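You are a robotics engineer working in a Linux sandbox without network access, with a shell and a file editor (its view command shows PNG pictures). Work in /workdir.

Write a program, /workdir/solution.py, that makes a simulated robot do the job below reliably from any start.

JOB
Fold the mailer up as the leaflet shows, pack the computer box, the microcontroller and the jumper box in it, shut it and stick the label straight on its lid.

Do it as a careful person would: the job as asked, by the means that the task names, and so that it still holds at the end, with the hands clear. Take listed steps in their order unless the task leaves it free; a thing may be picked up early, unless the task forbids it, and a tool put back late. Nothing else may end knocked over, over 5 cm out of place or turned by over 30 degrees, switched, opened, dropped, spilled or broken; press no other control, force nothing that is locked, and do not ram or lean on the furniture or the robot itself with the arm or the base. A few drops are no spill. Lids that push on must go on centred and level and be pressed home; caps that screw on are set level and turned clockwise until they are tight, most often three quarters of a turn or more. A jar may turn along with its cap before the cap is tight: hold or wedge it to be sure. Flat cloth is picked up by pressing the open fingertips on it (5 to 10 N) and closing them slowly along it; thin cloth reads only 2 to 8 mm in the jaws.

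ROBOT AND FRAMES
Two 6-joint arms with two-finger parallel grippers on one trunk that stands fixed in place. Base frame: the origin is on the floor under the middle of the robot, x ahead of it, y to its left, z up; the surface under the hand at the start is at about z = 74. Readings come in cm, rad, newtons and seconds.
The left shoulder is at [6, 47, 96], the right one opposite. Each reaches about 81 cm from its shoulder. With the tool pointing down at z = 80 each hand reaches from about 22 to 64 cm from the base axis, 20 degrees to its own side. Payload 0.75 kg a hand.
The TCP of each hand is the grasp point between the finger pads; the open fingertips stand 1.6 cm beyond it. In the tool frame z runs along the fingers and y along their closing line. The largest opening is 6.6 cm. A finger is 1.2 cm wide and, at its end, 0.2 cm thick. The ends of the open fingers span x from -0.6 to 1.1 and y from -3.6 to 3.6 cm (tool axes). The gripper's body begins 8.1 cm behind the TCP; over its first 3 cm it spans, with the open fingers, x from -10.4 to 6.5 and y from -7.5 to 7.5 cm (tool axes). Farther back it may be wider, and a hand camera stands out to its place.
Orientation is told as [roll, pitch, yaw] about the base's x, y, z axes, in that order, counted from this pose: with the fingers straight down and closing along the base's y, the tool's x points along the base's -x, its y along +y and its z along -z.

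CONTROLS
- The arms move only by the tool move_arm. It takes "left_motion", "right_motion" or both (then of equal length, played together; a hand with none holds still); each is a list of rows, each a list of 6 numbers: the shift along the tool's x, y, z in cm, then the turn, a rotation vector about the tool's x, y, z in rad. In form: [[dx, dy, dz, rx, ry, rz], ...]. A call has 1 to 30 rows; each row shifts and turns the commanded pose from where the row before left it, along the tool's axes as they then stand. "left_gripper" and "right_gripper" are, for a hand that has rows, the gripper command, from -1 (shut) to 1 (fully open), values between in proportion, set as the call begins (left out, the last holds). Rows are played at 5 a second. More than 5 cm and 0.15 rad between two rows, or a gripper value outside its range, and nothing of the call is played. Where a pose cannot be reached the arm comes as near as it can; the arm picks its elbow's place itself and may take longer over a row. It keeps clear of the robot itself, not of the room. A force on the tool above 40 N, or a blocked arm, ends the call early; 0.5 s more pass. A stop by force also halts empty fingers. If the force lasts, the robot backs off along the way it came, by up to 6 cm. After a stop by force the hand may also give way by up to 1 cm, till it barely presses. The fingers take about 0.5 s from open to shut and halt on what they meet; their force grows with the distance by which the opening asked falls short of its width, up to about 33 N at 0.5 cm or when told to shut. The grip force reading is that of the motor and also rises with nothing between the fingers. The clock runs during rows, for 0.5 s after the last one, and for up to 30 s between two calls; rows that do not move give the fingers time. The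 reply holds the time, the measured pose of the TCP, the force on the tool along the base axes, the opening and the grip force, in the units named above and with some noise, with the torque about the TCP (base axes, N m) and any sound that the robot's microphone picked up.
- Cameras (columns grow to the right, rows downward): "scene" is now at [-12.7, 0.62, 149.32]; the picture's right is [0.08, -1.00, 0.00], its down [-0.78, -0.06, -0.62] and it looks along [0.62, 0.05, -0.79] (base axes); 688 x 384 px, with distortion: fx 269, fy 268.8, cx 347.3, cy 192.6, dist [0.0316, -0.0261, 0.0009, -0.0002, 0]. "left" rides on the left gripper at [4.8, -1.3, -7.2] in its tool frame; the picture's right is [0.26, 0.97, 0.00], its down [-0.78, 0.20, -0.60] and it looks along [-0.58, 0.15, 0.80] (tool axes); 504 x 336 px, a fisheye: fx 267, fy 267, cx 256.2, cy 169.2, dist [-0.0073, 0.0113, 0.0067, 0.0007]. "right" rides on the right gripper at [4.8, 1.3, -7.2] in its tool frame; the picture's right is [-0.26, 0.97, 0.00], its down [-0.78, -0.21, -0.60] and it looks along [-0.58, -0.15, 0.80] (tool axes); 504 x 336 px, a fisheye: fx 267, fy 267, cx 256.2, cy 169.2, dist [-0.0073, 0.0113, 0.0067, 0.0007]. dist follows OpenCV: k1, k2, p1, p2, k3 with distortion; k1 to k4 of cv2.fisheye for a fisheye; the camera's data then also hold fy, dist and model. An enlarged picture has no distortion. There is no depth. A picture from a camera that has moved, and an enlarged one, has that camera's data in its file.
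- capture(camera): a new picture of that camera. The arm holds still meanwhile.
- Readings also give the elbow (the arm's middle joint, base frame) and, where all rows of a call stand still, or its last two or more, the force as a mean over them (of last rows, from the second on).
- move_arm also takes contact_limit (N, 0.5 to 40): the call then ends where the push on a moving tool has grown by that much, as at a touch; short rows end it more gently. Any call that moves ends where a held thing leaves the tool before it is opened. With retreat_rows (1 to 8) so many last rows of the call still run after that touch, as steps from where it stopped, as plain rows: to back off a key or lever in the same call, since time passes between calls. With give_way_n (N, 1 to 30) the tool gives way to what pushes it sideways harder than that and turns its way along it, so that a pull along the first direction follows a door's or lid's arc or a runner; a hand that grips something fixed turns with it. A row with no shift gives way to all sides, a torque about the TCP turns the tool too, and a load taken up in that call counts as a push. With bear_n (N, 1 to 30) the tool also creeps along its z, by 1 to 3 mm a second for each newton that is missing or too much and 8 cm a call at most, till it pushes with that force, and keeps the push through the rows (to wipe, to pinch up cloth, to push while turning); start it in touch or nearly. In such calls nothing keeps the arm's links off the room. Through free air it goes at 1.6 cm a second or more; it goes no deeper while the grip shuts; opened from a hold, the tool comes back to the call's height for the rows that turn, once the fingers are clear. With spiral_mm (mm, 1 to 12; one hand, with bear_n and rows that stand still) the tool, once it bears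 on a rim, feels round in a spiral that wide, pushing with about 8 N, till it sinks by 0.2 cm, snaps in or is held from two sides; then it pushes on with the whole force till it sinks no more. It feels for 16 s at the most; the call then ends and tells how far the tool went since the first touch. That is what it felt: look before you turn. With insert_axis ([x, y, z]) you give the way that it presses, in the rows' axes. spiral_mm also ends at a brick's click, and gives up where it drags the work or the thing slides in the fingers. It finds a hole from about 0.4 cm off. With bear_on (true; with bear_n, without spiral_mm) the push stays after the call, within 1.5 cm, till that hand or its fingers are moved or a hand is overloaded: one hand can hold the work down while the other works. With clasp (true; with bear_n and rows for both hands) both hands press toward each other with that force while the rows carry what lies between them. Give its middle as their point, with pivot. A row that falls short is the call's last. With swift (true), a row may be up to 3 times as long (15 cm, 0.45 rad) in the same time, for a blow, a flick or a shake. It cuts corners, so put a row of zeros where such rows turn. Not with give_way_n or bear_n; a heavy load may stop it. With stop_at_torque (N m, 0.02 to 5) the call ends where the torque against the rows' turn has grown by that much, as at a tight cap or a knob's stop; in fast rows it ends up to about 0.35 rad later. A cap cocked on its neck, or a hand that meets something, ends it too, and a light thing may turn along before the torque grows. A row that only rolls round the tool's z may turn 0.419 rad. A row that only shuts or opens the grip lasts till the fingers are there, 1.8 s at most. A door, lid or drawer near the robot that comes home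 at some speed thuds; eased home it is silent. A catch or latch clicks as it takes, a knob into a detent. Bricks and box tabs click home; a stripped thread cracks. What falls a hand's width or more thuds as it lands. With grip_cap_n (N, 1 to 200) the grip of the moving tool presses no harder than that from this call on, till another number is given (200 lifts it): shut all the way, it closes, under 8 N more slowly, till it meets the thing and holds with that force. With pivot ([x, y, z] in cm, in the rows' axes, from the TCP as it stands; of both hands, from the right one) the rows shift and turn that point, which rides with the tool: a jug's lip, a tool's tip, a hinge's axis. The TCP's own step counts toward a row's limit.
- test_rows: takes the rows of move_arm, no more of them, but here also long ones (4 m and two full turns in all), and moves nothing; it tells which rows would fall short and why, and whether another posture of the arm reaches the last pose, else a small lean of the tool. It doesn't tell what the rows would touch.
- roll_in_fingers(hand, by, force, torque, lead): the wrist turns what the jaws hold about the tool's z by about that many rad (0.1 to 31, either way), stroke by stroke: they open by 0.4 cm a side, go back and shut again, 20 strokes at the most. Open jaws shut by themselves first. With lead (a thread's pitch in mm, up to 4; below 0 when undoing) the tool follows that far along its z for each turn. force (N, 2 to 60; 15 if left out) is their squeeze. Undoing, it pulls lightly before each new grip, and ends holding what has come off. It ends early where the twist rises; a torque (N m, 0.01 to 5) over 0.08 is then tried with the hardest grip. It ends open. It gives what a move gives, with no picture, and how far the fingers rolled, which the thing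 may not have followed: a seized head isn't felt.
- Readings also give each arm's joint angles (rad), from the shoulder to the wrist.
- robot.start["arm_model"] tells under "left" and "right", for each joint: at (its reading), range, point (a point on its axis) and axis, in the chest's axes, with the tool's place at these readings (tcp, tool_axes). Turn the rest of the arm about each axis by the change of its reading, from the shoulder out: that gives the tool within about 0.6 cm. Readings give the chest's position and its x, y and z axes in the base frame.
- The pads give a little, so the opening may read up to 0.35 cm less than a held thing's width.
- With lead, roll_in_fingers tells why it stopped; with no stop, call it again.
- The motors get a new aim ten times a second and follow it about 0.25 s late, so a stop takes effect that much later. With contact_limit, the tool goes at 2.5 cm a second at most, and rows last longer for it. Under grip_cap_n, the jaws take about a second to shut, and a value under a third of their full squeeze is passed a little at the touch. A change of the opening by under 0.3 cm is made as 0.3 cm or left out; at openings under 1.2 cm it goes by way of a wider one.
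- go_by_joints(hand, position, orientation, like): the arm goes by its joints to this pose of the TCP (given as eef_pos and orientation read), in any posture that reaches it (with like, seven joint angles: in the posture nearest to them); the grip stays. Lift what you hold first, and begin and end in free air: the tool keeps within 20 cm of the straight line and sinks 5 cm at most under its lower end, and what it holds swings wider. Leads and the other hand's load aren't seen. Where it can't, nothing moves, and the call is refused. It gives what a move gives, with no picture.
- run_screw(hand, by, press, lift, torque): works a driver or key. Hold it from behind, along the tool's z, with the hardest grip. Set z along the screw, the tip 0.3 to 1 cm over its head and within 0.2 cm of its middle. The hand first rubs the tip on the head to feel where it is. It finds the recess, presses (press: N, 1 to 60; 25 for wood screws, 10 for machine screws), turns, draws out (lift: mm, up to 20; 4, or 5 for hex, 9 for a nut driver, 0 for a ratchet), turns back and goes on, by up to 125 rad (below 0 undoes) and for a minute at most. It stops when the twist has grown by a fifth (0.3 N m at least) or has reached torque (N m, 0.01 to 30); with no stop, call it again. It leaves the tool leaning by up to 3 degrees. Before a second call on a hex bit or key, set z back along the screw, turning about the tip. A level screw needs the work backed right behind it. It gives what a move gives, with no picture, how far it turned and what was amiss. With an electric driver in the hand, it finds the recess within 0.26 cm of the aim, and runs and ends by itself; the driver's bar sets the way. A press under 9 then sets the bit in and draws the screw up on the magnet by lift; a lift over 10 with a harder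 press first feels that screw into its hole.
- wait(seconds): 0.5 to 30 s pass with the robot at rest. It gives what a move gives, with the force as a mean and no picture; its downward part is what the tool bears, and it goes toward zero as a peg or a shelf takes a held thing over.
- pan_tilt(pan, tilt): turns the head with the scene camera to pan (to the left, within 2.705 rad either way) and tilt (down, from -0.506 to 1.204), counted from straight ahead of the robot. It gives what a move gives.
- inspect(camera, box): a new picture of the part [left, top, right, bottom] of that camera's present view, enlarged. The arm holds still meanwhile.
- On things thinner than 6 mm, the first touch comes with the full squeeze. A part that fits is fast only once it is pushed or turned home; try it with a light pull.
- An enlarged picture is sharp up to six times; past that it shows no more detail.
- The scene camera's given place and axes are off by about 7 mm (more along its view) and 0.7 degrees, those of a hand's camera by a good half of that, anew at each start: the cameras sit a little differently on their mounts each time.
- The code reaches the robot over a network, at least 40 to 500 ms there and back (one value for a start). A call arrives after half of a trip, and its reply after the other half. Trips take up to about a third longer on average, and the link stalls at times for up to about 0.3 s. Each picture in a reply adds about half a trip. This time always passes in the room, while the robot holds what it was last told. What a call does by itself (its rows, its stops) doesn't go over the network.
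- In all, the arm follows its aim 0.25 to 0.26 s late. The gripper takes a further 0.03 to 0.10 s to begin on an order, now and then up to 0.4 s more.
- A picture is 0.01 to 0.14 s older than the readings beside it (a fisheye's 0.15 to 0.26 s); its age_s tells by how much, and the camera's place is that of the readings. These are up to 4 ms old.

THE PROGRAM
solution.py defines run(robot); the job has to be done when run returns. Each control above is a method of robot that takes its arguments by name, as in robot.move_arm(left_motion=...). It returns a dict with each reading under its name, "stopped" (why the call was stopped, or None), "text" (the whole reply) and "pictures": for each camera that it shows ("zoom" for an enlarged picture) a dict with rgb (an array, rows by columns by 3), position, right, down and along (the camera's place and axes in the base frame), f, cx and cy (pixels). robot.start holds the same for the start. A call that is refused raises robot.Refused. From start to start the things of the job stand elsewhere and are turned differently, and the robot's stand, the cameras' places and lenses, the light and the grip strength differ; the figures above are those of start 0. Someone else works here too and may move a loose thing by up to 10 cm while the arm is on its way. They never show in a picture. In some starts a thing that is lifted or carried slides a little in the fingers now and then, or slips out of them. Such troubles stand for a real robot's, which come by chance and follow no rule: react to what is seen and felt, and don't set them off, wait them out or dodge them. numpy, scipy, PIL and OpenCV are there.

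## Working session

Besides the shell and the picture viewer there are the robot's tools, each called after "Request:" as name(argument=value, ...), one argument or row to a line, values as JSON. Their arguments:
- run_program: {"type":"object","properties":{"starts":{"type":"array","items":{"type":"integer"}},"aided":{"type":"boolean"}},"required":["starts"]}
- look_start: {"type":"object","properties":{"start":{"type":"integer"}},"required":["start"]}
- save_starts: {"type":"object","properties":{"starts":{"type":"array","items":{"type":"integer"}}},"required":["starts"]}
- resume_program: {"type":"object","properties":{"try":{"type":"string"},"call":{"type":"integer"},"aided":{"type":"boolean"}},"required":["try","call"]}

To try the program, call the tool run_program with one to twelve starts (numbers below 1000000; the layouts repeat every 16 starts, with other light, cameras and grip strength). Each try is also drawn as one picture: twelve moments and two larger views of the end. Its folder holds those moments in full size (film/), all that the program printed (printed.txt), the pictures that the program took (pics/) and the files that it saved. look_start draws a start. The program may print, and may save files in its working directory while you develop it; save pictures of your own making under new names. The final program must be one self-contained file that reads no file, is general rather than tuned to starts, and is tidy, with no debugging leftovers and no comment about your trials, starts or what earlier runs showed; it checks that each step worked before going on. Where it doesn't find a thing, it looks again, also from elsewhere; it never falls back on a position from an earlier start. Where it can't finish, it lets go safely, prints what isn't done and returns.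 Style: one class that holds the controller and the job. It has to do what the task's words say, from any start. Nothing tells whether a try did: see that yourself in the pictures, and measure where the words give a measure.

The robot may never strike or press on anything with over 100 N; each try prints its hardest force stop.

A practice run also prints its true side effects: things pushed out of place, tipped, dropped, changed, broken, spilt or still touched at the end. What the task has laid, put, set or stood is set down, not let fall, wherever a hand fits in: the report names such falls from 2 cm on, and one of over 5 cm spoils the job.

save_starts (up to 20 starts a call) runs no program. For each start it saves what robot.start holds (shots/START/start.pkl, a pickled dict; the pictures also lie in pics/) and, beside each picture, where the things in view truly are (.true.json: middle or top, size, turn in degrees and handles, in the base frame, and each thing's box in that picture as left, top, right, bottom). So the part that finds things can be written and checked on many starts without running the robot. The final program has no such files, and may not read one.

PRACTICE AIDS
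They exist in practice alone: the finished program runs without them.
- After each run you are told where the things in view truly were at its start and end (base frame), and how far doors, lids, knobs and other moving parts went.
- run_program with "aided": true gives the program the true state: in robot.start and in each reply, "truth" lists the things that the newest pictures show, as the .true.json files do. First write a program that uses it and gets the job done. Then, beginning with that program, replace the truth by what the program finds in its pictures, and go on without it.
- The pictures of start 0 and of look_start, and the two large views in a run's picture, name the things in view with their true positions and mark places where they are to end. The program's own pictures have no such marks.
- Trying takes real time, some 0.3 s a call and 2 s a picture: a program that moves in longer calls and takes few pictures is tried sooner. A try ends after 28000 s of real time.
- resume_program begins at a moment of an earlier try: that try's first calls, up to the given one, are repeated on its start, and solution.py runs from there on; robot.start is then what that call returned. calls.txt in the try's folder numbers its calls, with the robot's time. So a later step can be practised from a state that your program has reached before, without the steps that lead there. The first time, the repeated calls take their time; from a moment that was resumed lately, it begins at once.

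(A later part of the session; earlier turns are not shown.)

```bash
cd /workdir && cat src/b_room.py src/d_survey.py
```

```text
    # ---- keeping clear ----

    @staticmethod
    def hand_points(width):
        """Points that fill the hand, in its own frame."""
        parts = [np.mgrid[tuple(slice(a, b, (int((b - a) / 2) + 2) * 1j) for a, b in zip(*part))].reshape(3, -1).T
                 for part in HAND_PARTS]
        for z in np.linspace(1.6, -7.7, 9):
            t = min(1, (1.6 - z) / 6.9)
            parts.append([(x, side * (width / 2 + y), z) for x in (-0.15 - 2.65 * t, 0.4, 0.9 + 1.9 * t)
                          for y in (0.45 * t, 0.25 + 2.75 * t) for side in (1, -1)])
        return np.concatenate(parts)

    def solids(self, h, mailer=True):
        """What a hand has to keep clear of, as blocks: their middles, axes and half sizes."""
        def block(low, high, origin=0, axes=np.eye(3)):
            return origin + axes @ np.add(low, high) / 2, axes, np.subtract(high, low) / 2

        blocks = [block(*DECK), block((19, -99, 60), (99, 99, TABLE))]
        for name, (x, y, z, yaw) in self.things.items():
            size = vec(*SIZES[name])
            blocks.append(block(size * [-0.5, -0.5, 0], size * [0.5, 0.5, 1], vec(x, y, z), about('z', yaw)))
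        blocks += [block((28, -150, TABLE), (60, self.strip[0] - inset, TABLE + height)) for inset, height in MAT_LOAD]
        blocks.append(block((25, self.strip[1], TABLE), (53, 150, TABLE + 2)))
        if mailer:
            for panel, (_, _, _, corners) in PANELS.items():
                origin, *units = self.to_world(folded(panel, np.r_[[[0, 0, 0]], np.eye(3)], self.angles))
                blocks.append(block((*np.min(corners, 0), 0), (*np.max(corners, 0), CARD), origin, (units - origin).T))
            p, R, places, _ = self.forward(-h, self.goal[-h][0])
            reach = self.width(-h) / 2
            fingers = [((-2.8, -reach - 3, -7.7), (2.8, reach + 3, -3)), ((-1.6, -reach - 1.6, -3), (1.6, reach + 1.6, 1.6))]
            blocks += [block(*part, p, R) for part in HAND_PARTS + fingers]
            blocks += [block([-3] * 3, [3] * 3, point) for point in np.linspace(places[2], places[4], 6)]
        return [np.array(column) for column in zip(*blocks)]

    def gaps(self, h, q, points, solids):
        """The distance of the hand and forearm from each block."""
        p, R, places, _ = self.forward(h, q)
        middles, axes, halves = solids
        world = np.r_[points @ R.T + p, np.linspace(places[2], places[4], 8)]
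        out = np.abs((world - middles[:, None]) @ axes) - halves[:, None]
        distance = np.linalg.norm(np.maximum(out, 0), axis=2) + np.minimum(out.max(2), 0)
        distance[:, -8:] -= 3.5
        return distance.min(1)

    def clearance(self, h, ways, width=0, mailer=False):
        """How far the hand, but for its fingertips, keeps from everything at these waypoints; -inf if one is out of reach."""
        postures = [self.posture(h, p, R) for p, R, _, _ in ways]
        if any(q is None or abs(q[4]) < 0.15 for q in postures) or np.abs(np.diff(postures, axis=0)).max() > 2:
            return -np.inf
        solids, points = self.solids(h, mailer), self.hand_points(width)
        gaps = np.min([self.gaps(h, q, points[points[:, 2] < -1.5] if mailer else points, solids) for q in postures], axis=0)
        deck = [column[:1] for column in solids]
        gaps[0] = min(gaps[0], *(self.gaps(h, q - self.offset[h], points, deck)[0] for q in postures)) - 0.7
        return np.delete(gaps, 1).min()

    def choose(self, h, options, width=0, margin=2.0, mailer=False):
        """Of several lists of waypoints, the index of the first that is in reach and clear, else of the clearest."""
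        scores = []
        for ways in options:
            scores.append(self.clearance(h, ways, width, mailer))
            if scores[-1] >= margin:
                break
        if max(scores) == -np.inf:
            raise Setback(f'the {NAME[h]} hand cannot reach {options[0][0][0].round(1)}')
        return int(np.argmax(scores))

    def route(self, h, target, points):
        """Joint angles to pass on a clear way to the target."""
        solids, start = self.solids(h), self.goal[h][0]
        needed = np.minimum(np.minimum(self.gaps(h, start, points, solids), self.gaps(h, target, points, solids)), 2.7) - 0.3

        def slack(a, b):
            count = 3 + int(np.abs(b - a).max() / 0.07)
            return min((self.gaps(h, q, points, solids) - needed).min() for q in np.linspace(a, b, count))

        def detours(q):
            p, R, _, _ = self.forward(h, q)
            shifts = [vec(0, 0, 6), -7 * R[:, 2], vec(0, 7 * h, 7), vec(0, 0, 13), vec(0, 13 * h, 5), vec(-3, 14 * h, 14)]
            found = [self.inverse(h, p + shift, R, q) for shift in shifts]
            return [(q, 9)] + [(a, slack(q, a)) for a in found if a is not None]

        best = slack(start, target), [target]
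        if best[0] < 0:
            pairs = [(i + j, a, b, min(s, t)) for i, (a, s) in enumerate(detours(start)) for j, (b, t) in enumerate(detours(target))]
            for _, a, b, ends in sorted(pairs, key=lambda pair: pair[0])[1:]:
                if ends > best[0] and best[0] < 0:
                    stops = [q for q in (a, b) if q is not start and q is not target]
                    best = max(best, (min(ends, slack(a, b)), stops + [target]), key=lambda found: found[0])
        return best[1]

    def travel(self, h, way, grip=None, bend=1, load=None):
        """Take a hand through free air to a waypoint, round whatever stands between."""
        target = self.posture(h, *way[:2], bend)
        if target is None:
            raise Setback(f'the {NAME[h]} hand cannot reach {way[0].round(1)}')
        points = self.hand_points(max(self.width(h), grip or 0))
        if load is not None:
            points = np.r_[points, load]
        if not self.swing({h: self.route(h, target, points)}, rest=1, grip=None if grip is None else {h: grip},
                          carrying=load is not None):
            if load is None:
                self.jump(h, self.pose(h)[0] + 3 * UP, self.pose(h)[1], bend)
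            elif self.reading['stopped']:
                return
            self.swing({h: self.route(h, target, points)}, rest=1, carrying=load is not None)
        (p, R), (p2, R2, _, _) = self.pose(h), self.forward(h, target)
        miss = np.linalg.norm(p - p2) + 5 * np.linalg.norm(rotvec(R.T @ R2))
        if miss > 3:
            raise Setback(f'the {NAME[h]} hand did not get to {way[0].round(1)}')
        if miss > 0.45:
            self.anchor(h)
            self.swing({h: [target]}, rest=1)

    def park(self, h, out=30):
        """Take a hand out of the scene camera's view of the mailer."""
        p = vec(32, self.place[1] / 2 + out * h, TABLE + 19)
        off = self.pose(h)[0] - p
        if np.hypot(off[0], off[2]) > 3 or off[1] * h < -3:
            self.travel(h, (p, lean(-90 * h, 10, -90 * h)))

    def pin(self, h, options, width=0, force=15, height=CARD, entry=(0, 0, 3.5), margin=2.0):
        """Hold the mailer down with the fingertips; options are pairs of a point and tool axes."""
        index = self.choose(h, [[self.way((*point, height + up), R) for up in (-2.5, 5)] for point, R in options], width, margin)
        point, R = options[index]
        spot = vec(*point, height + 0.5 * abs(R[2, 0]) + 0.25 * abs(R[2, 1]))
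        for _ in range(3):
            self.travel(h, self.way(spot + entry, R), width)
            self.move({h: [self.way(spot + up * UP, R) for up in (entry[2] / 2, 1)]}, speed=9)
            self.move({h: self.way(spot, R, -4 * UP)}, speed=4, rest=1)
            touch = self.tip(h)[2]
            self.lean_on({h: -force * UP})
            if touch - self.tip(h)[2] > 0.3:
                self.lean_on({h: -force * UP})
            if not self.reading['stopped'] and self.tip(h)[2] - spot[2] < 1:
                return
            force *= 0.85
            self.unpin(h, entry)
        raise Setback('the mailer could not be held down')

    def unpin(self, h, away=(0, 0, 3.5)):
        """Take the weight off, lift the hand and go on till it has made this shift in the mailer's frame."""
        self.lean_on({h: 0 * UP})
        tip, R = self.tip(h), about('z', -self.place[2]) @ self.pose(h)[1]
        self.move({h: [self.way(tip + shift, R) for shift in (away[2] / 2 * UP, away)]}, speed=15)

    # ---- getting to know the scene ----

    def blank_view(self, place):
        corners = [(x, y, 0) for x in (-14, 31) for y in (-25, 25)]
        return self.scene_view(self.to_world(corners, place))

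    def find_blank(self):
        """The flat blank's place and an enlarged picture of it."""
        for pan, tilt in ((0, 0.9), (0.25, 0.8), (-0.25, 1.0)):
            self.aim_head(pan, tilt)
            rough = self.search_blank(shifted(self.scene, self.scene_error))
            if rough is not None:
                view = self.blank_view(rough)
                place = self.fit_blank(view, rough)
                if place is not None:
                    return place, view
        raise Setback('the flat mailer was not found')

    def calibrate(self):
        """Look at the flat blank from several postures and work out where hands and cameras truly are."""
        views = [((0, 13, 14), 0, 0, 0), ((0, 18, 12), -95, 45, -90), ((2, 18, 12), -95, 45, 0), ((4, 14, 14), -90, 15, 90),
                 ((2, 15, 13), -60, 25, 0), ((2, 15, 14), -15, 30, 0)]
        for _ in range(3):
            for h in NAME:
                self.jump(h, vec(30, 30 * h, 100), DOWN)
            self.scene_error = np.zeros(6)
            self.place, scene = self.find_blank()
            middle, shots = vec(max(self.place[0], 32), np.clip(self.place[1], -8, 8), TABLE), []
            for point, azimuth, tilt, roll in views:
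                axes = {h: lean(azimuth * h, tilt, roll * h) for h in NAME}
                targets = {h: self.posture(h, middle + vec(1, h, 1) * point - axes[h] @ TIP, axes[h]) for h in NAME}
                targets = {h: [q] for h, q in targets.items() if q is not None}
                self.swing(targets, rest=1)
                for h in targets:
                    picture = self.call('capture', camera=NAME[h])['pictures'][NAME[h]]
                    shots.append((h, self.joints(h) - self.offset[h], self.camera(picture)))
            if self.solve_calibration(scene, shots) > 0.7:
                return
        raise Setback('the hands could not be calibrated on the blank')

    def find_strip(self):
        """How far the free part of the table reaches: right to the mat, left to the card frames and ahead to the leaflet."""
        cam, (x, y) = self.wide_view(), GRID.transpose(2, 0, 1)
        known = np.zeros(x.shape, np.uint8)
        for outline in [self.to_world(np.c_[OUTLINE, 0 * OUTLINE[:, 0]])] + [corners(*thing)[:4] for thing in self.things.items()]:
            cv2.fillPoly(known, [np.int32(2 * (outline[:, :2] - GRID[0, 0]))[:, ::-1]], 1)
        open_table = (self.top_view(cam, self.tint(cam, 'card')[1], 0) > 0.9) & (cv2.dilate(known, np.ones((7, 7))) == 0)
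        beside, ahead = open_table & (x > 28) & (x < 53), open_table & (x > 52) & (np.abs(y - self.things['label'][1] - 28) < 15)
        green = self.top_view(cam, self.tint(cam, 'mat')[0], 0.6) > TINTS['mat'][1]
        brown = self.top_view(cam, self.tint(cam, 'card')[0], 1.5) > 0.3 * self.card_levels[0] + 0.7 * self.card_levels[1]
        light = self.top_view(cam, cam['maps']['light'], 0)
        white = light > 1.18 * np.percentile(light[ahead & (x < 60)], 80)
        right = y[0, ((green & beside).sum(0) > 6) & (y[0] < self.place[1] - 15)]
        left = y[0, ((brown & beside).sum(0) > 4) & (y[0] > self.place[1] + 15)]
        back = x[((white & ahead).sum(1) > 8) & (x[:, 0] > self.things['label'][0] + 20), 0]
        self.strip = right.max(initial=-99) + 0.5, left.min(initial=99) - 0.5, back.min(initial=75) - 0.5

    def fit_thing(self, cam, name, pose, reaches=(1.2, 0.6, 0.3, 0.2)):
        """A thing's exact pose near a rough one, or None."""
        values, share = self.fit_shape(cam, name, lambda v: [corners(name, vec(v[0], v[1], pose[2], v[2]))],
                                       pose[[0, 1, 3]], vec(2, 2, 20), reaches, 0.25)
        return vec(values[0], values[1], pose[2], values[2]) if share > 0.55 else None

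    def search_thing(self, cam, name, height):
        """A thing's rough pose on the free part of the table, or None."""
        tint, lit = (self.top_view(cam, image, height + SIZES[name][2] * 0.7) for image in self.tint(cam, name))
        x, y = GRID.transpose(2, 0, 1)
        allowed = (x > 19) & (x < 74) & (y > self.strip[0] - 6) & (y < self.strip[1] + 12)
        if name == 'label':
            allowed &= (x < 60) & (y < self.place[1] - 10)
            vote = np.interp(tint, np.percentile(tint[allowed], [10, 99.5]), [-1, 1])
        else:
            vote = np.clip((tint - TINTS[name][1]) / 0.04, -1, 1) * lit
            vote[self.top_view(cam, self.tint(cam, 'mat')[0], 0.6) > 0.09 + 0.05 * (name == 'jumper box')] = -1
        yaws = range(-130, -49, 5) if name == 'label' else range(-90, 90, 9)
        score, place = self.search(np.where(allowed, vote, -1), corners(name, np.zeros(4))[:4, :2], yaws, 2)
        return vec(place[0], place[1], TABLE + height, place[2]) if score > (0.47 if name == 'label' else 0.3) else None

    def views(self):
        """Pictures of the table: from the head with the hands out of its way, then from each hand."""
        for out in (37, 45):
            for h in NAME:
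                self.park(h, out)
            yield self.wide_view()
        for h in NAME:
            self.travel(h, (vec(38, self.place[1] + 19 * h, TABLE + 27), lean(0, 25, 180)), 6.6)
            yield self.hand_view(h)
            self.park(h)

    def find(self, name):
        """Find one of the goods, or the label and with it its feeder."""
        for cam in self.views():
            pose = self.search_thing(cam, name, SIZES['feeder'][2] if name == 'label' else 0)
            if pose is not None:
                pose = self.fit_thing(cam if cam['fisheye'] else self.scene_view(corners(name, pose), 4), name, pose)
            if pose is not None:
                self.things[name] = pose
                if name == 'label':
                    self.things['feeder'] = vec(pose[0] - 6 * sind(pose[3]), pose[1] + 6 * cosd(pose[3]), TABLE, pose[3] + 90)
                return pose
        raise Setback(f'the {name} was not found')

    def overlap(self, cam, vote, place, angles, slack=0):
        """How well the mailer's shape covers what looks like card when shifted by up to `slack` cells, and that shift."""
        mask = np.zeros(vote.shape, np.float32)
        for slab in slabs(angles):
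            hull = cv2.convexHull(np.int32(4 * project(cam, self.to_world(slab, place)) - 6))
            cv2.fillConvexPoly(mask, hull, 1, shift=4)
        shape = 1.5 * mask - 0.5 * cv2.dilate(mask, np.ones((7, 7)))
        score = cv2.matchTemplate(cv2.copyMakeBorder(vote, *[slack] * 4, cv2.BORDER_CONSTANT), shape, cv2.TM_CCORR)
        return score.max(), 4 * (vec(*np.unravel_index(score.argmax(), score.shape)[::-1]) - slack)

    def fit_mailer(self, cam, doubtful):
        """The part-folded mailer's place and crease angles in a picture, and the share of its outline that agrees."""
        (brown, lit), (grey, card) = self.tint(cam, 'card'), self.card_levels
        vote = np.float32(np.clip(4 * (brown - grey) / (card - grey) - 2, -1, 1) * lit)
        vote, place, angles = cv2.resize(vote, None, fx=0.25, fy=0.25, interpolation=cv2.INTER_AREA), self.place, dict(self.angles)
        for turns in (range(-24, 25, 4), range(-3, 4, 2)):
            tries = [(*self.overlap(cam, vote, place + (0, 0, turn), angles, 24), turn) for turn in turns]
            _, shift, turn = max(tries, key=lambda found: found[0])
            origin, *ends = project(cam, self.to_world((0, 0, 3), place) + np.eye(3)[[2, 0, 1]] * [1, 1, 0])
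            place = place + (*np.linalg.solve((ends - origin).T, shift), turn)
            for panel, (low, high) in doubtful.items():
                angles[panel] = max(np.linspace(low, high, 1 + int((high - low) / 5)), key=lambda angle: self.overlap(
                    cam, vote, place, {**angles, panel: angle})[0] - 0.05 * abs(angle - self.angles.get(panel, 0)))
        upright = [panel for panel in (('wall', BACK), ('wall', FRONT)) if angles.get(panel, 0) > 50]
        fluted = [panel for panel in FLUTED if ('wall', FRONT) in upright and panel in {('wall', FRONT), *doubtful}]
        tall = ['lid'] * (angles.get('lid', 0) < 30) if self.is_locked(LEFT) and self.is_locked(RIGHT) else upright[:1]
        loose = [panel for panel in dict.fromkeys([*doubtful, *tall]) if panel not in fluted]

        def shape(v):
            return [self.to_world(slab, v[:3]) for slab in slabs({**angles, **dict(zip(loose, v[3:]))})]

        if ('wall', FRONT) in upright:
            angles['wall', FRONT] = max(angles['wall', FRONT], 75)
        values, share = self.fit_shape(cam, 'card', shape, [*place, *(angles.get(panel, 0) for panel in loose)],
                                       vec(2, 2, 8, *[3] * len(loose)), (1.2, 0.6, 0.3), 0.6)
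        angles.update({panel: value for panel, value in zip(loose, values[3:]) if abs(value - angles.get(panel, 0)) < 20})
        for panel in fluted:
            tries = range(50, 101) if panel[0] == 'wall' else range(-40, 115, 2)
            score, angle = max((self.fluting(cam, values[:3], {**angles, panel: a}, panel), a) for a in tries)
            angles[panel] = angle if score > 0.05 else self.angles.get(panel, 0)
        return values[:3], angles, share

    def fluting(self, cam, place, angles, panel):
        """How plainly the dashes of cut corrugated card show where a panel's upper edge would lie."""
        edge = np.array(FLUTED[panel])
        line = np.concatenate([np.linspace(a, b, int(10 * np.linalg.norm(b - a))) for a, b in zip(edge, edge[1:])])
        points = self.to_world(folded(panel, np.c_[line, np.full(len(line), CARD / 2)], angles), place)
        light = np.array([sample(cam['maps']['light'], project(cam, points + (shift, 0, 0))) for shift in (-0.08, 0, 0.08)])
        return np.minimum(np.abs(light[:, 4:] - light[:, :-4]) / (light[:, 4:] + light[:, :-4] + 60), 0.12).mean(1).max()

    def is_locked(self, h):
        return self.angles.get(('top', h), 0) > 75

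    def locate(self, doubtful=None):
        """See where the mailer is now. Creases named with a range of angles are looked for all over that range."""
        for margin in (3, 11, 4, 16, 4):
            view = self.scene_view(self.to_world(np.concatenate(slabs(self.angles))), margin)
            place, angles, share = self.fit_mailer(view, doubtful or {})
            moved = np.linalg.norm(place[:2] - self.place[:2])
            if share > 0.4 or margin > 10:
                self.place = place
            if share > 0.55 and margin < 10 and moved < 4:
                self.angles = angles
                return
        raise Setback('the mailer was lost from sight')
```

```bash
cd /workdir && cat src/e_place.py src/f_fold.py
```

```text
    # ---- making room ----

    def choose_work_place(self):
        """Where the flat mailer leaves the hands room between the feeder, the frames and the robot."""
        x, y = self.things['label'][:2]
        self.clear_of_feeder = min(y + 27.5, 12.5)
        self.work_place = vec(np.interp(x, [42, 47], [33.4, 34.2]), max(min(self.clear_of_feeder, self.strip[1] - 25.3), -6), -6)

    @staticmethod
    def distances(outlines):
        """A top view that tells each cell's distance from the nearest of these outlines."""
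        free = np.ones(GRID.shape[:2], np.uint8)
        for outline in outlines:
            cv2.fillPoly(free, [np.int32(np.round(2 * (outline[:, :2] - GRID[0, 0])))[:, ::-1]], 0)
        return cv2.distanceTransform(free, cv2.DIST_L2, 5) / 2

    def wanted_place(self):
        """The work place, adjusted to the left hand's reach and to the room that the mailer takes up at present."""
        x, y, yaw = self.work_place
        if not self.angles.get(('wall', BACK)):
            return vec(min(33.1, self.strip[2] - 29.8), max(y, -3.5), yaw)
        if self.is_locked(RIGHT) and len(self.packed) < len(ITEMS):
            return vec(x, np.clip(y, -1, 6.5), yaw)
        return vec(x, max(self.clear_of_feeder, -1) if self.is_locked(LEFT) else y, yaw)

    def parking_spots(self, name, ignored=None, reserved=()):
        """Places for one of the goods out of the way of the folding, the best first; none if it can stay."""
        def gaps(outlines, spots, fingers=0):
            points = np.mgrid[-1:1:9j, -1:1:7j, 0:1].reshape(3, -1).T * vec(*SIZES[name]) / 2
            points = np.r_[points, [(x, side * (SIZES[name][1] / 2 + fingers), 0) for x in (-1, 0, 1) for side in (1, -1)]]
            cells = np.array([2 * ((points @ about('z', spot[3]).T + spot[:3])[:, :2] - GRID[0, 0]) for spot in spots])
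            return sample(self.distances(outlines), cells[..., ::-1]).min(1)

        def field(x0, x1, y0, y1):
            return np.array([(x0, y0, 0), (x1, y0, 0), (x1, y1, 0), (x0, y1, 0)])

        blank, here, (right, left, back) = np.c_[OUTLINE, 0 * OUTLINE[:, 0]], self.things[name], self.strip
        swept = [self.to_world(blank, place) for place in np.linspace(self.place, self.wanted_place(), 5)]
        busy = swept[1:] + [self.to_world(field(*room), self.work_place) for room in HAND_ROOM] + list(reserved)
        if gaps(busy, [here])[0] > 0.3:
            return []
        others = [corners(*thing)[:4] for thing in self.things.items() if thing[0] not in (name, ignored)]
        others += [field(0, 84, -69, max(right, -69)), field(0, self.things['label'][0] + 9, min(left, 69), 69),
                   field(0, 84, min(left + 3, 69), 69), field(0, 22.5, -69, 69), field(back, 84, -69, 69)]
        spots = np.array([(here[0] + x / 2, here[1] + y / 2, TABLE, yaw) for x in range(-24, 29, 1) for y in range(-32, 33, 2)
                          for yaw in (here[3], self.work_place[2], self.work_place[2] - 90 * np.sign(here[1] - self.place[1]))])
        room = np.minimum(np.minimum(gaps(busy + swept[:1], spots), gaps(others, spots, 1.2) + 0.3), 1.3)
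        cost = 0.035 * np.linalg.norm(spots[:, :2] - here[:2], axis=1) + 0.05 * (spots[:, 3] != here[3])
        return [spots[i] for i in np.argsort(cost - room)[:40] if room[i] > 0.2]

    def parking_spot(self, name):
        """Where to put one of the goods, or None. The jumper box also makes way for the computer box."""
        reserved = []
        if name == 'jumper box':
            for spot in self.parking_spots('computer box', name)[:1]:
                reserved.append(corners('computer box', np.r_[0, 0, 0, spot[3]])[:4] * 1.35 + spot[:3])
        spots = (spot + (0, 0, 0, flip) for spot in self.parking_spots(name, reserved=reserved) for flip in (0, 180))
        return next((spot for spot in spots if self.plan_carry(name, spot)), None)

    def slide_mailer(self):
        """Slide the mailer to the work place, one hand pressing on each of its sides; the one that goes farther presses harder."""
        start, end = self.place, self.wanted_place()

        def at(h, hold, place, up=0, force=0):
            point, tilt, away = hold
            R = about('z', (place[2] + end[2]) / 2) @ about('y', away) @ lean(-90 * h, tilt, -90 * h)
            return self.spot(self.to_world(point, place) + up * UP, R, -force * UP)

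        holds, lengths = {}, {}
        for h in NAME:
            options = [((np.clip(32 - start[0] + y * h * sind(start[2]), -3, 4), y * h, CARD + 0.2), tilt, away)
                       for away in (0, 14) for y, tilt in ((19, 14), (11.5, 26))]
            options = [((-0.5, 6.3 * h, RIM + 0.1), 50, 0)] if self.is_locked(h) else options
            holds[h] = options[self.choose(h, [[at(h, hold, start, -1.5), at(h, hold, end)] for hold in options], margin=0.8)]
            lengths[h] = np.linalg.norm(at(h, holds[h], end)[0] - at(h, holds[h], start)[0])
            self.travel(h, at(h, holds[h], start, 4), 0)
        force = {h: 3 + 6 * lengths[h] / max(lengths.values()) for h in NAME}
        self.move({h: [at(h, holds[h], start, *step) for step in ((1, 0), (0, 3), (0, force[h]))] for h in NAME}, speed=5, rest=1)
        ways = {h: [at(h, holds[h], place, 0, force[h]) for place in np.linspace(start, end, 5)[1:]] for h in NAME}
        self.move(ways, speed=4, rest=2)
        lead = dict.fromkeys(NAME, 0)
        for _ in range(3):
            lag = {h: np.clip(ways[h][-1][0] - self.pose(h)[0], -1.2, 1.2) * (1, 1, 0) for h in NAME}
            if np.linalg.norm(list(lag.values()), axis=1).max() < 0.2:
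                break
            lead = {h: lead[h] + lag[h] for h in NAME}
            self.move({h: (ways[h][-1][0] + lead[h], *ways[h][-1][1:]) for h in NAME}, speed=3, rest=2)
        self.move({h: [ways[h][-1], at(h, holds[h], end), at(h, holds[h], end, 4)] for h in NAME})
        self.place = end

    def tow_mailer(self):
        """Pinch the front wall from above and bring the mailer to the work place by it."""
        start, end, angle = self.place, self.wanted_place(), self.angles['wall', FRONT]

        def at(h, place, up=0):
            R = about('z', place[2]) @ about('y', max(angle, 76) - 90) @ lean(-90 * h, 0, 180)
            return self.spot(self.to_world(self.wall_point(FRONT, angle, 3.7, 0, 0), place) - up * R[:, 2], R)

        h = max(NAME, key=lambda h: min(self.clearance(h, [at(h, start, 5), at(h, start), at(h, end)]), 1.5) + h * start[1] / 100)
        self.travel(h, at(h, start, 5), 2.8)
        self.move({h: at(h, start)}, speed=6)
        self.move({h: at(h, start)}, rest=4, grip={h: 0}, grip_cap_n=20)
        self.move({h: [at(h, place, 0.1) for place in np.linspace(start, end, 4)[1:]]}, speed=5, turn=0.3, rest=2)
        self.move({h: at(h, end)}, rest=2, grip={h: 2.8}, grip_cap_n=200)
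        self.move({h: at(h, end, 5)})
        self.place = end

    def settle(self, doubtful=None, slack=1):
        """Take the hands away, look at the mailer and bring it back to the work place if it has strayed."""
        for attempt in range(4):
            for h in NAME:
                self.park(h)
            self.locate(doubtful)
            if attempt == 3 or (np.abs(self.place - self.wanted_place()) < (slack + attempt / 4) * vec(0.9, 1.3, 3)).all():
                return
            if self.angles.get(('wall', FRONT), 0) > 55 and self.angles.get('lid', 0) < 30:
                self.tow_mailer()
            else:
                self.slide_mailer()

    # ---- folding ----

    def prise(self, h, x, edge, length, top, steps):
        """Lift a flat flap by the friction of one fingertip against its cut edge. Returns the table's height as felt."""
        out, by, R = vec(0, h, 0), vec(0.35, 3.45 * h, 1.5), lean(-90 * h, 8, -90 * h)
        rim = vec(x, edge * h, 0)
        self.travel(h, self.way(rim + 1.2 * out + 3 * UP, R, by=by), 6.6)
        self.move({h: [self.way(rim + 0.8 * out + 0.5 * UP, R, by=by), self.way(rim + 0.8 * out, R, -3 * UP, by)]}, speed=5, rest=1)
        table = float(np.clip(self.tip(h, by)[2], -0.4, 0.5))

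        def at(angle, squeeze=0, down=0, gap=0):
            spoke = cosd(angle) * out + sind(angle) * UP
            return self.way(rim - length * out + (length + gap) * spoke + table * UP, R, -squeeze * spoke - down * UP, by)

        self.move({h: [at(0, *forces) for forces in ((4, 3), (6, 3), (8, 4), (10, 5), (10, 4), (10, 3), (10, 3))]}, speed=4)
        self.move({h: [at(a, np.interp(a, [30, top], [10, 6])) for a in np.linspace(0, top, steps)]}, speed=5)
        self.move({h: [at(top), at(top, gap=2)]}, speed=10)
        return table

    def lift_ear(self, end):
        """Bend a left ear up a little, so that a finger gets under it."""
        self.pin(RIGHT, [((8 if end == BACK else -6, -3), lean(90, tilt, 90)) for tilt in (25, 15, 35, 45)], 0.5, 17)
        self.lean_on({RIGHT: vec(0, 3, -17)})
        table = self.prise(LEFT, 8.3 if end == BACK else -7.6, 13.65, 5.15, 55, 17)
        self.angles['ear', end, LEFT] = 25
        self.unpin(RIGHT)
        return table

    def raise_wall(self, end, table):
        """Take an end wall by its left ear and bend it so far over that it springs back to upright.

        Returns False, with nothing bent, if the fingers miss the ear."""
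        if end == BACK:
            self.pin(RIGHT, [((x, -5), lean(azimuth, 41, 180)) for x in (-2.5, -1.7) for azimuth in (77, 84, 91, 98)], 4.5, 16)
            keys = [(0, 48, -9), (30, 42, 6), (55, 30, 20), (75, 10, 28), (88, -8, 30), (112, -25, 30), (150, -30, 30)]
        else:
            self.pin(RIGHT, [((2.6, y), lean(0, 14, 180)) for y in (-4.5, -7, -9.5, -12)], 5, 16)
            keys = [(0, 48, -15), (30, 48, 5), (55, 34, 28), (75, 14, 42), (88, -4, 45), (100, -8, 45), (124, -24, 42), (150, -32, 40)]
        keys = np.array(keys, float).T

        def at(wall, along=0, inward=0):
            ear, slant = np.interp(wall, keys[0], keys[1]), np.interp(wall, keys[0], keys[2])
            R = about('y', -end * wall) @ about('x', ear) @ about('z', -end * slant) @ lean(-90, 90, -90)
            point = folded(('ear', end, LEFT), (10.3 * end, 9.9, CARD / 2), {('wall', end): wall, ('ear', end, LEFT): ear})
            push = along * vec(-end * sind(wall), 0, cosd(wall)) - inward * vec(end * cosd(wall), 0, sind(wall))
            return self.way(point + table * UP, R, push, vec(0.35, 0, 1.5))

        def under(y, z, width=4.4):
            R = about('x', keys[1, 0]) @ about('z', -end * keys[2, 0]) @ lean(-90, 90, -90)
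            return self.way((10.1 * end, y, table + z), R, by=vec(0.35, width / 2, 1.5))

        self.travel(LEFT, under(15.2, 3.5), 4.4, bend=-end)
        self.move({LEFT: [under(14.6, 0.75), under(12, 0.75), under(9.9, 0.8)]}, speed=5)
        self.move({LEFT: under(9.7, 1.0, 2.2)}, speed=4, grip={LEFT: 2.2})
        self.move({LEFT: at(0)}, speed=2, rest=2, grip={LEFT: 0}, grip_cap_n=25)
        if self.width(LEFT) < 0.08:
            self.move({LEFT: [under(11, 1.5), under(15.2, 3.5)]}, grip={LEFT: 4.4}, grip_cap_n=200)
            self.unpin(RIGHT)
            return False
        self.move({LEFT: [at(*step) for step in ((10, 1), (20, 2), (30, 2.3), (42, 2.6), (55, 3), (65, 3.3, 1), (75, 3.6, 2),
                                                 (82, 3.9, 3), (88, 4.1, 4), (100, 4.7, 7), (110, 5.3, 10))]}, speed=4, rest=1)
        self.unpin(RIGHT, (0, -13, 4))
        self.move({LEFT: [at(124, 6.5, 8.5), at(135, 8.5, 8), at(148, 11, 7)]}, speed=4, rest=1)
        self.call('wait', seconds=15)
        self.move({LEFT: [at(*step) for step in ((135, 4.5, 6), (124, 3, 6), (112, 2.2, 6), (100, 1.2, 5), (88, 0.3, 2), (86,))]}, speed=8)
        self.move({LEFT: at(86)}, grip={LEFT: 3}, rest=1, grip_cap_n=200)
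        self.move({LEFT: self.goal_way(LEFT, -7 * at(86)[1][:, 2])})
        self.angles.update({('wall', end): 86, ('ear', end, LEFT): 0})
        return True

    def hold_floor(self, h, brace=False):
        """Hold the mailer down by its floor. To brace, the hand also keeps both end walls from leaning inward."""
        x, width = (-1.3, 4.4) if brace else (-2, 0)
        spots = [(4.7, 0), (4.4, 10)] if self.is_locked(h) else [(5.8, 8), (5.8, 18)]
        self.pin(h, [((x, y * h), lean(-90 * h, tilt, 180)) for y, tilt in spots], width, 14, entry=OVER_RIM)

    def draw_ear(self, h):
        """Reach over a back ear's upper edge and draw the ear out from under the lid's wing."""
        panel = 'ear', BACK, h
        first, (azimuth, tilt, roll) = self.angles.get(panel, 0), (-65, 55, -25) if h == LEFT else (35, 50, -15)

        def at(angle, gap=0.3, height=4.2, force=0):
            point, deeper = (folded(panel, (5.67 + height, 12.2 * h, z), {**self.angles, panel: angle}) for z in (-gap, 1 - gap))
            return self.way(point, lean(azimuth, tilt - np.interp(angle, [40, 100], [0, 6]), roll), force * (deeper - point))

        self.travel(h, at(first, -2.5, 9), 0)
        self.move({h: [at(first, 0.6, 6.7), at(first, 1.3)]}, speed=5)
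        self.move({h: [at(angle, 0.3, 4.2 + angle / 200, angle / 70) for angle in np.linspace(first, 102, 9)]}, speed=5, rest=8)
        self.move({h: [at(75, 0.5, 4.8), at(60, 0.8, 5), at(60, 0.8, 9)]})
        self.angles[panel] = 48

    def fold_ear(self, h, end):
        """Push an ear in, so far that it springs back to square."""
        panel, by = ('ear', end, h), vec(-0.15 if end == BACK else 0.9, 0, 1.6)
        first = min(self.angles.get(panel, 0) - 5, 45)

        def at(angle, force=1, reach=3.7, gap=0.2):
            early = np.interp(angle, [0, 80] if end == FRONT else [45, 110], [1, 0])

            def point(gap, angle):
                return folded(panel, (end * (7.8 + 1.7 * early), (8.5 + reach) * h, -gap), {**self.angles, panel: angle})

            lead = angle + np.interp(angle, [90, 140], [0, 25])
            push = force * np.interp(angle, [0, 60, 125, 146], [0, 1.2, 2, 4.5]) * (point(0, lead) - point(1, lead))
            if end == FRONT:
                return self.way(point(gap + 0.8 * early, angle), lean(azimuth, 50 - 42 * early, -90 * h), push, by)
            return self.way(point(gap, angle), lean(azimuth, np.interp(angle, [100, 135], [44, 49]), -90 * h), push, by)

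        for azimuth in (-90 * h, -84 * h, -78 * h):
            if (h, end) != (RIGHT, BACK) or self.clearance(h, [at(first, 0, 3.7, 1.3), at(80, 0, 4, 1.5), at(80, 0, 4.5, 3)]) > 1.3:
                break
        entry = at(first, 0, 3.7, 2.0 if end == FRONT else 1.3)
        self.travel(h, (entry[0] + (4 * UP if end == FRONT else -4.5 * entry[1][:, 2]), entry[1]), 0)
        self.move({h: entry})
        self.move({h: [at(angle) for angle in np.linspace(first, 146, 11)]}, speed=6, rest=1)
        self.call('wait', seconds=10)
        self.move({h: [at(angle, 0) for angle in (120, 95, 80)] + [at(80, 0, 4.5, 3)]}, speed=10)
        self.angles[panel] = 90

    def raise_side(self, h):
        """Get a finger under a side panel and stand its outer wall up."""
        table = self.prise(h, 0, 21.95, 6.5, 58, 17)
        self.angles.update({('top', h): 8, ('inner', h): 20})
        by, R = vec(0.35, 3.4 * h, 1.5), lean(-90 * h, 50, -90 * h)

        def at(outer, tilt, force=2.2, gap=0.1, along=1.4):
            angles = {('outer', h): outer, ('top', h): 7, ('inner', h): 30}
            return self.way(folded(('inner', h), (0, (15.83 + along) * h, -gap), angles), lean(-90 * h, tilt, -90 * h),
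                            force * vec(0, -h * sind(outer + 15), cosd(outer + 15)), by)

        self.travel(h, self.way((0, 24 * h, 4.5), R, by=by), 6.6)
        self.move({h: [self.way((0, y * h, table + z), R, by=by) for y, z in ((23.4, 1.6), (22.3, 0.65), (17.4, 0.65))]}, speed=6)
        self.move({h: [at(*step) for step in ((5, 50), (15, 48), (30, 42), (45, 34), (60, 26), (75, 18), (88, 12))]}, speed=5, rest=1)
        self.move({h: [at(70, 18, 0), at(50, 22, 0, 0.3), at(35, 22, 0, 0.6), at(35, 22, 0, 1.5, 8)]}, speed=9)
        self.angles['outer', h] = 40

    def wall_point(self, end, angle, height, y, gap):
        return folded(('wall', end), (end * (5.67 + height), y, CARD / 2 - gap), {('wall', end): angle})

    def right_wall(self, h, end, top):
        """Push an end wall upright again, which its ear has levered outward."""
        def front(angle, height=5.0, force=0):
            return self.way(self.wall_point(FRONT, angle, height, 6.3 * h, 0.9), lean(-90 * h, 16, -90 * h), (force, 0, 0))

        def back(angle, y=10.5, gap=0.75):
            return self.way(self.wall_point(BACK, angle, 11.3, y * h, gap), lean(-90 * h, 55, -90 * h))

        first = min(self.angles['wall', end], 78)
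        if end == FRONT:
            self.travel(h, front(first - 16, 9.5), 0)
            self.move({h: front(first - 16, 6)})
            self.move({h: [front(first), front(top - 4, force=2)]}, speed=5, rest=4)
            self.move({h: [front(68, 6), front(68, 10)]})
        else:
            self.travel(h, back(first - 7, 16, 1.5), 0)
            self.move({h: back(first - 7, 10.5, 1.5)})
            self.move({h: [back(first + 5), back(88), back(top)]}, speed=6, rest=4)
            self.move({h: [back(85), back(74), back(74, 17)]})
        self.angles['wall', end] = 85

    def roll_side(self, h):
        """Roll a raised side over the ears, pinch it flat and press its tabs into the slots.

        The crease of the wall's top has to give before that of the inner wall, so the finger pushes close to it."""
        x, clicks, presses = -1, self.clicks, 0

        def at(outer, top, inner, along=0.9, force=0, tilt=None, twist=0, width=3.2, gap=0.1, inward=0):
            tilt = tilt or 42 + outer / 5
            angles = {('outer', h): outer, ('top', h): top, ('inner', h): inner}
            point, deeper = (folded(('inner', h), (x, (15.83 + along) * h, z), angles) for z in (-gap, 1 - gap))
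            normal = (deeper - point) * [1, (deeper - point)[1] * h < 0, 1]
            return self.way(point, lean(-90 * h, tilt, -90 * h) @ about('y', twist), force * normal - vec(0, h * inward, 0),
                            vec(0.35, -h * width / 2, 1.5))

        def astride(z, force=0):
            return self.way((x, 8.5 * h, z), lean(-90 * h, 0, -90 * h) @ about('y', -25), -force * UP, vec(0.35, 0, 1.5))

        def crest(z, force):
            return self.way((x, 7.4 * h, z), lean(-90 * h, 60, -90 * h), (0, -2.5 * h, -force), vec(0.35, -1.6 * h, 1.5))

        self.travel(h, at(40, 6, 22, 6, gap=4), 3.2)
        self.move({h: at(40, 6, 22, gap=1.5)})
        self.move({h: [at(48, 6, 22, force=1), at(62, 7, 23, force=1.5), at(76, 8, 24, force=2), at(90, 10, 26, force=3)]}, speed=5, rest=1)
        self.move({h: [at(90, 18, 32, force=7), at(90, 32, 38, force=11)]}, speed=1.5, rest=1)
        self.move({h: at(90, 50, 45, force=13, inward=1)}, speed=1.5, rest=1)
        self.move({h: crest(6.3, 19)}, speed=1.5, rest=3)
        self.call('wait', seconds=5)
        self.move({h: crest(7.3, 0)}, speed=4)
        widths = [4.8, 5.0, 5.0, 4.5, 3.7]
        ways = [at(90, 55, 48, 3, 0, 35, -12, 4.8, 0.3, 2), at(90, 62, 55, 3.7, 3, 29, -15, 5.0, 0, 2),
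                at(90, 72, 60, 4.6, 3, 21, -21, 5.0, 0, 2), at(90, 80, 66, 5.3, 3, 11, -25, 4.5, 0, 2), astride(1.7, -1)]
        for q, way, width in zip(self.past_straight_wrist(h, ways), ways, widths):
            self.glide(h, q, way[2], grip={h: width}, grip_cap_n=12)
        for _ in range(15):
            self.set_grip(h, 0, 12)
            self.set_grip(h, 0, rows=3)
            if self.width(h) < 1.15:
                self.move({h: [astride(1.7, 12), astride(1.5, 17)]}, speed=1, rest=3)
                self.move({h: astride(1.7)})
                presses += 1
                if self.clicks - clicks >= 2 or presses == 6:
                    break
            self.set_grip(h, self.width(h) + 0.7, rows=2)
            self.move({h: astride(1.7, -1)})
        self.set_grip(h, 2.5, rows=3)
        self.move({h: astride(8.5)})
        self.angles.update({('outer', h): 90, ('top', h): 90, ('inner', h): 90, ('wall', BACK): 88, ('wall', FRONT): 88})

    def seat_side(self, h):
        """Press the top of a locked side wall level."""
        def at(z, force=0):
            return self.way((-1, 8.1 * h, z), lean(-90 * h, 0, -90 * h) @ about('y', -25), -force * UP, vec(0.35, 0, 1.6))

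        self.move({h: at(8.5)}, grip={h: 0}, rest=2)
        self.move({h: [at(7.3), at(6.9, 3), at(6.8, 14)]}, speed=3, rest=2)
        self.move({h: [at(6.9), at(9)]})
```

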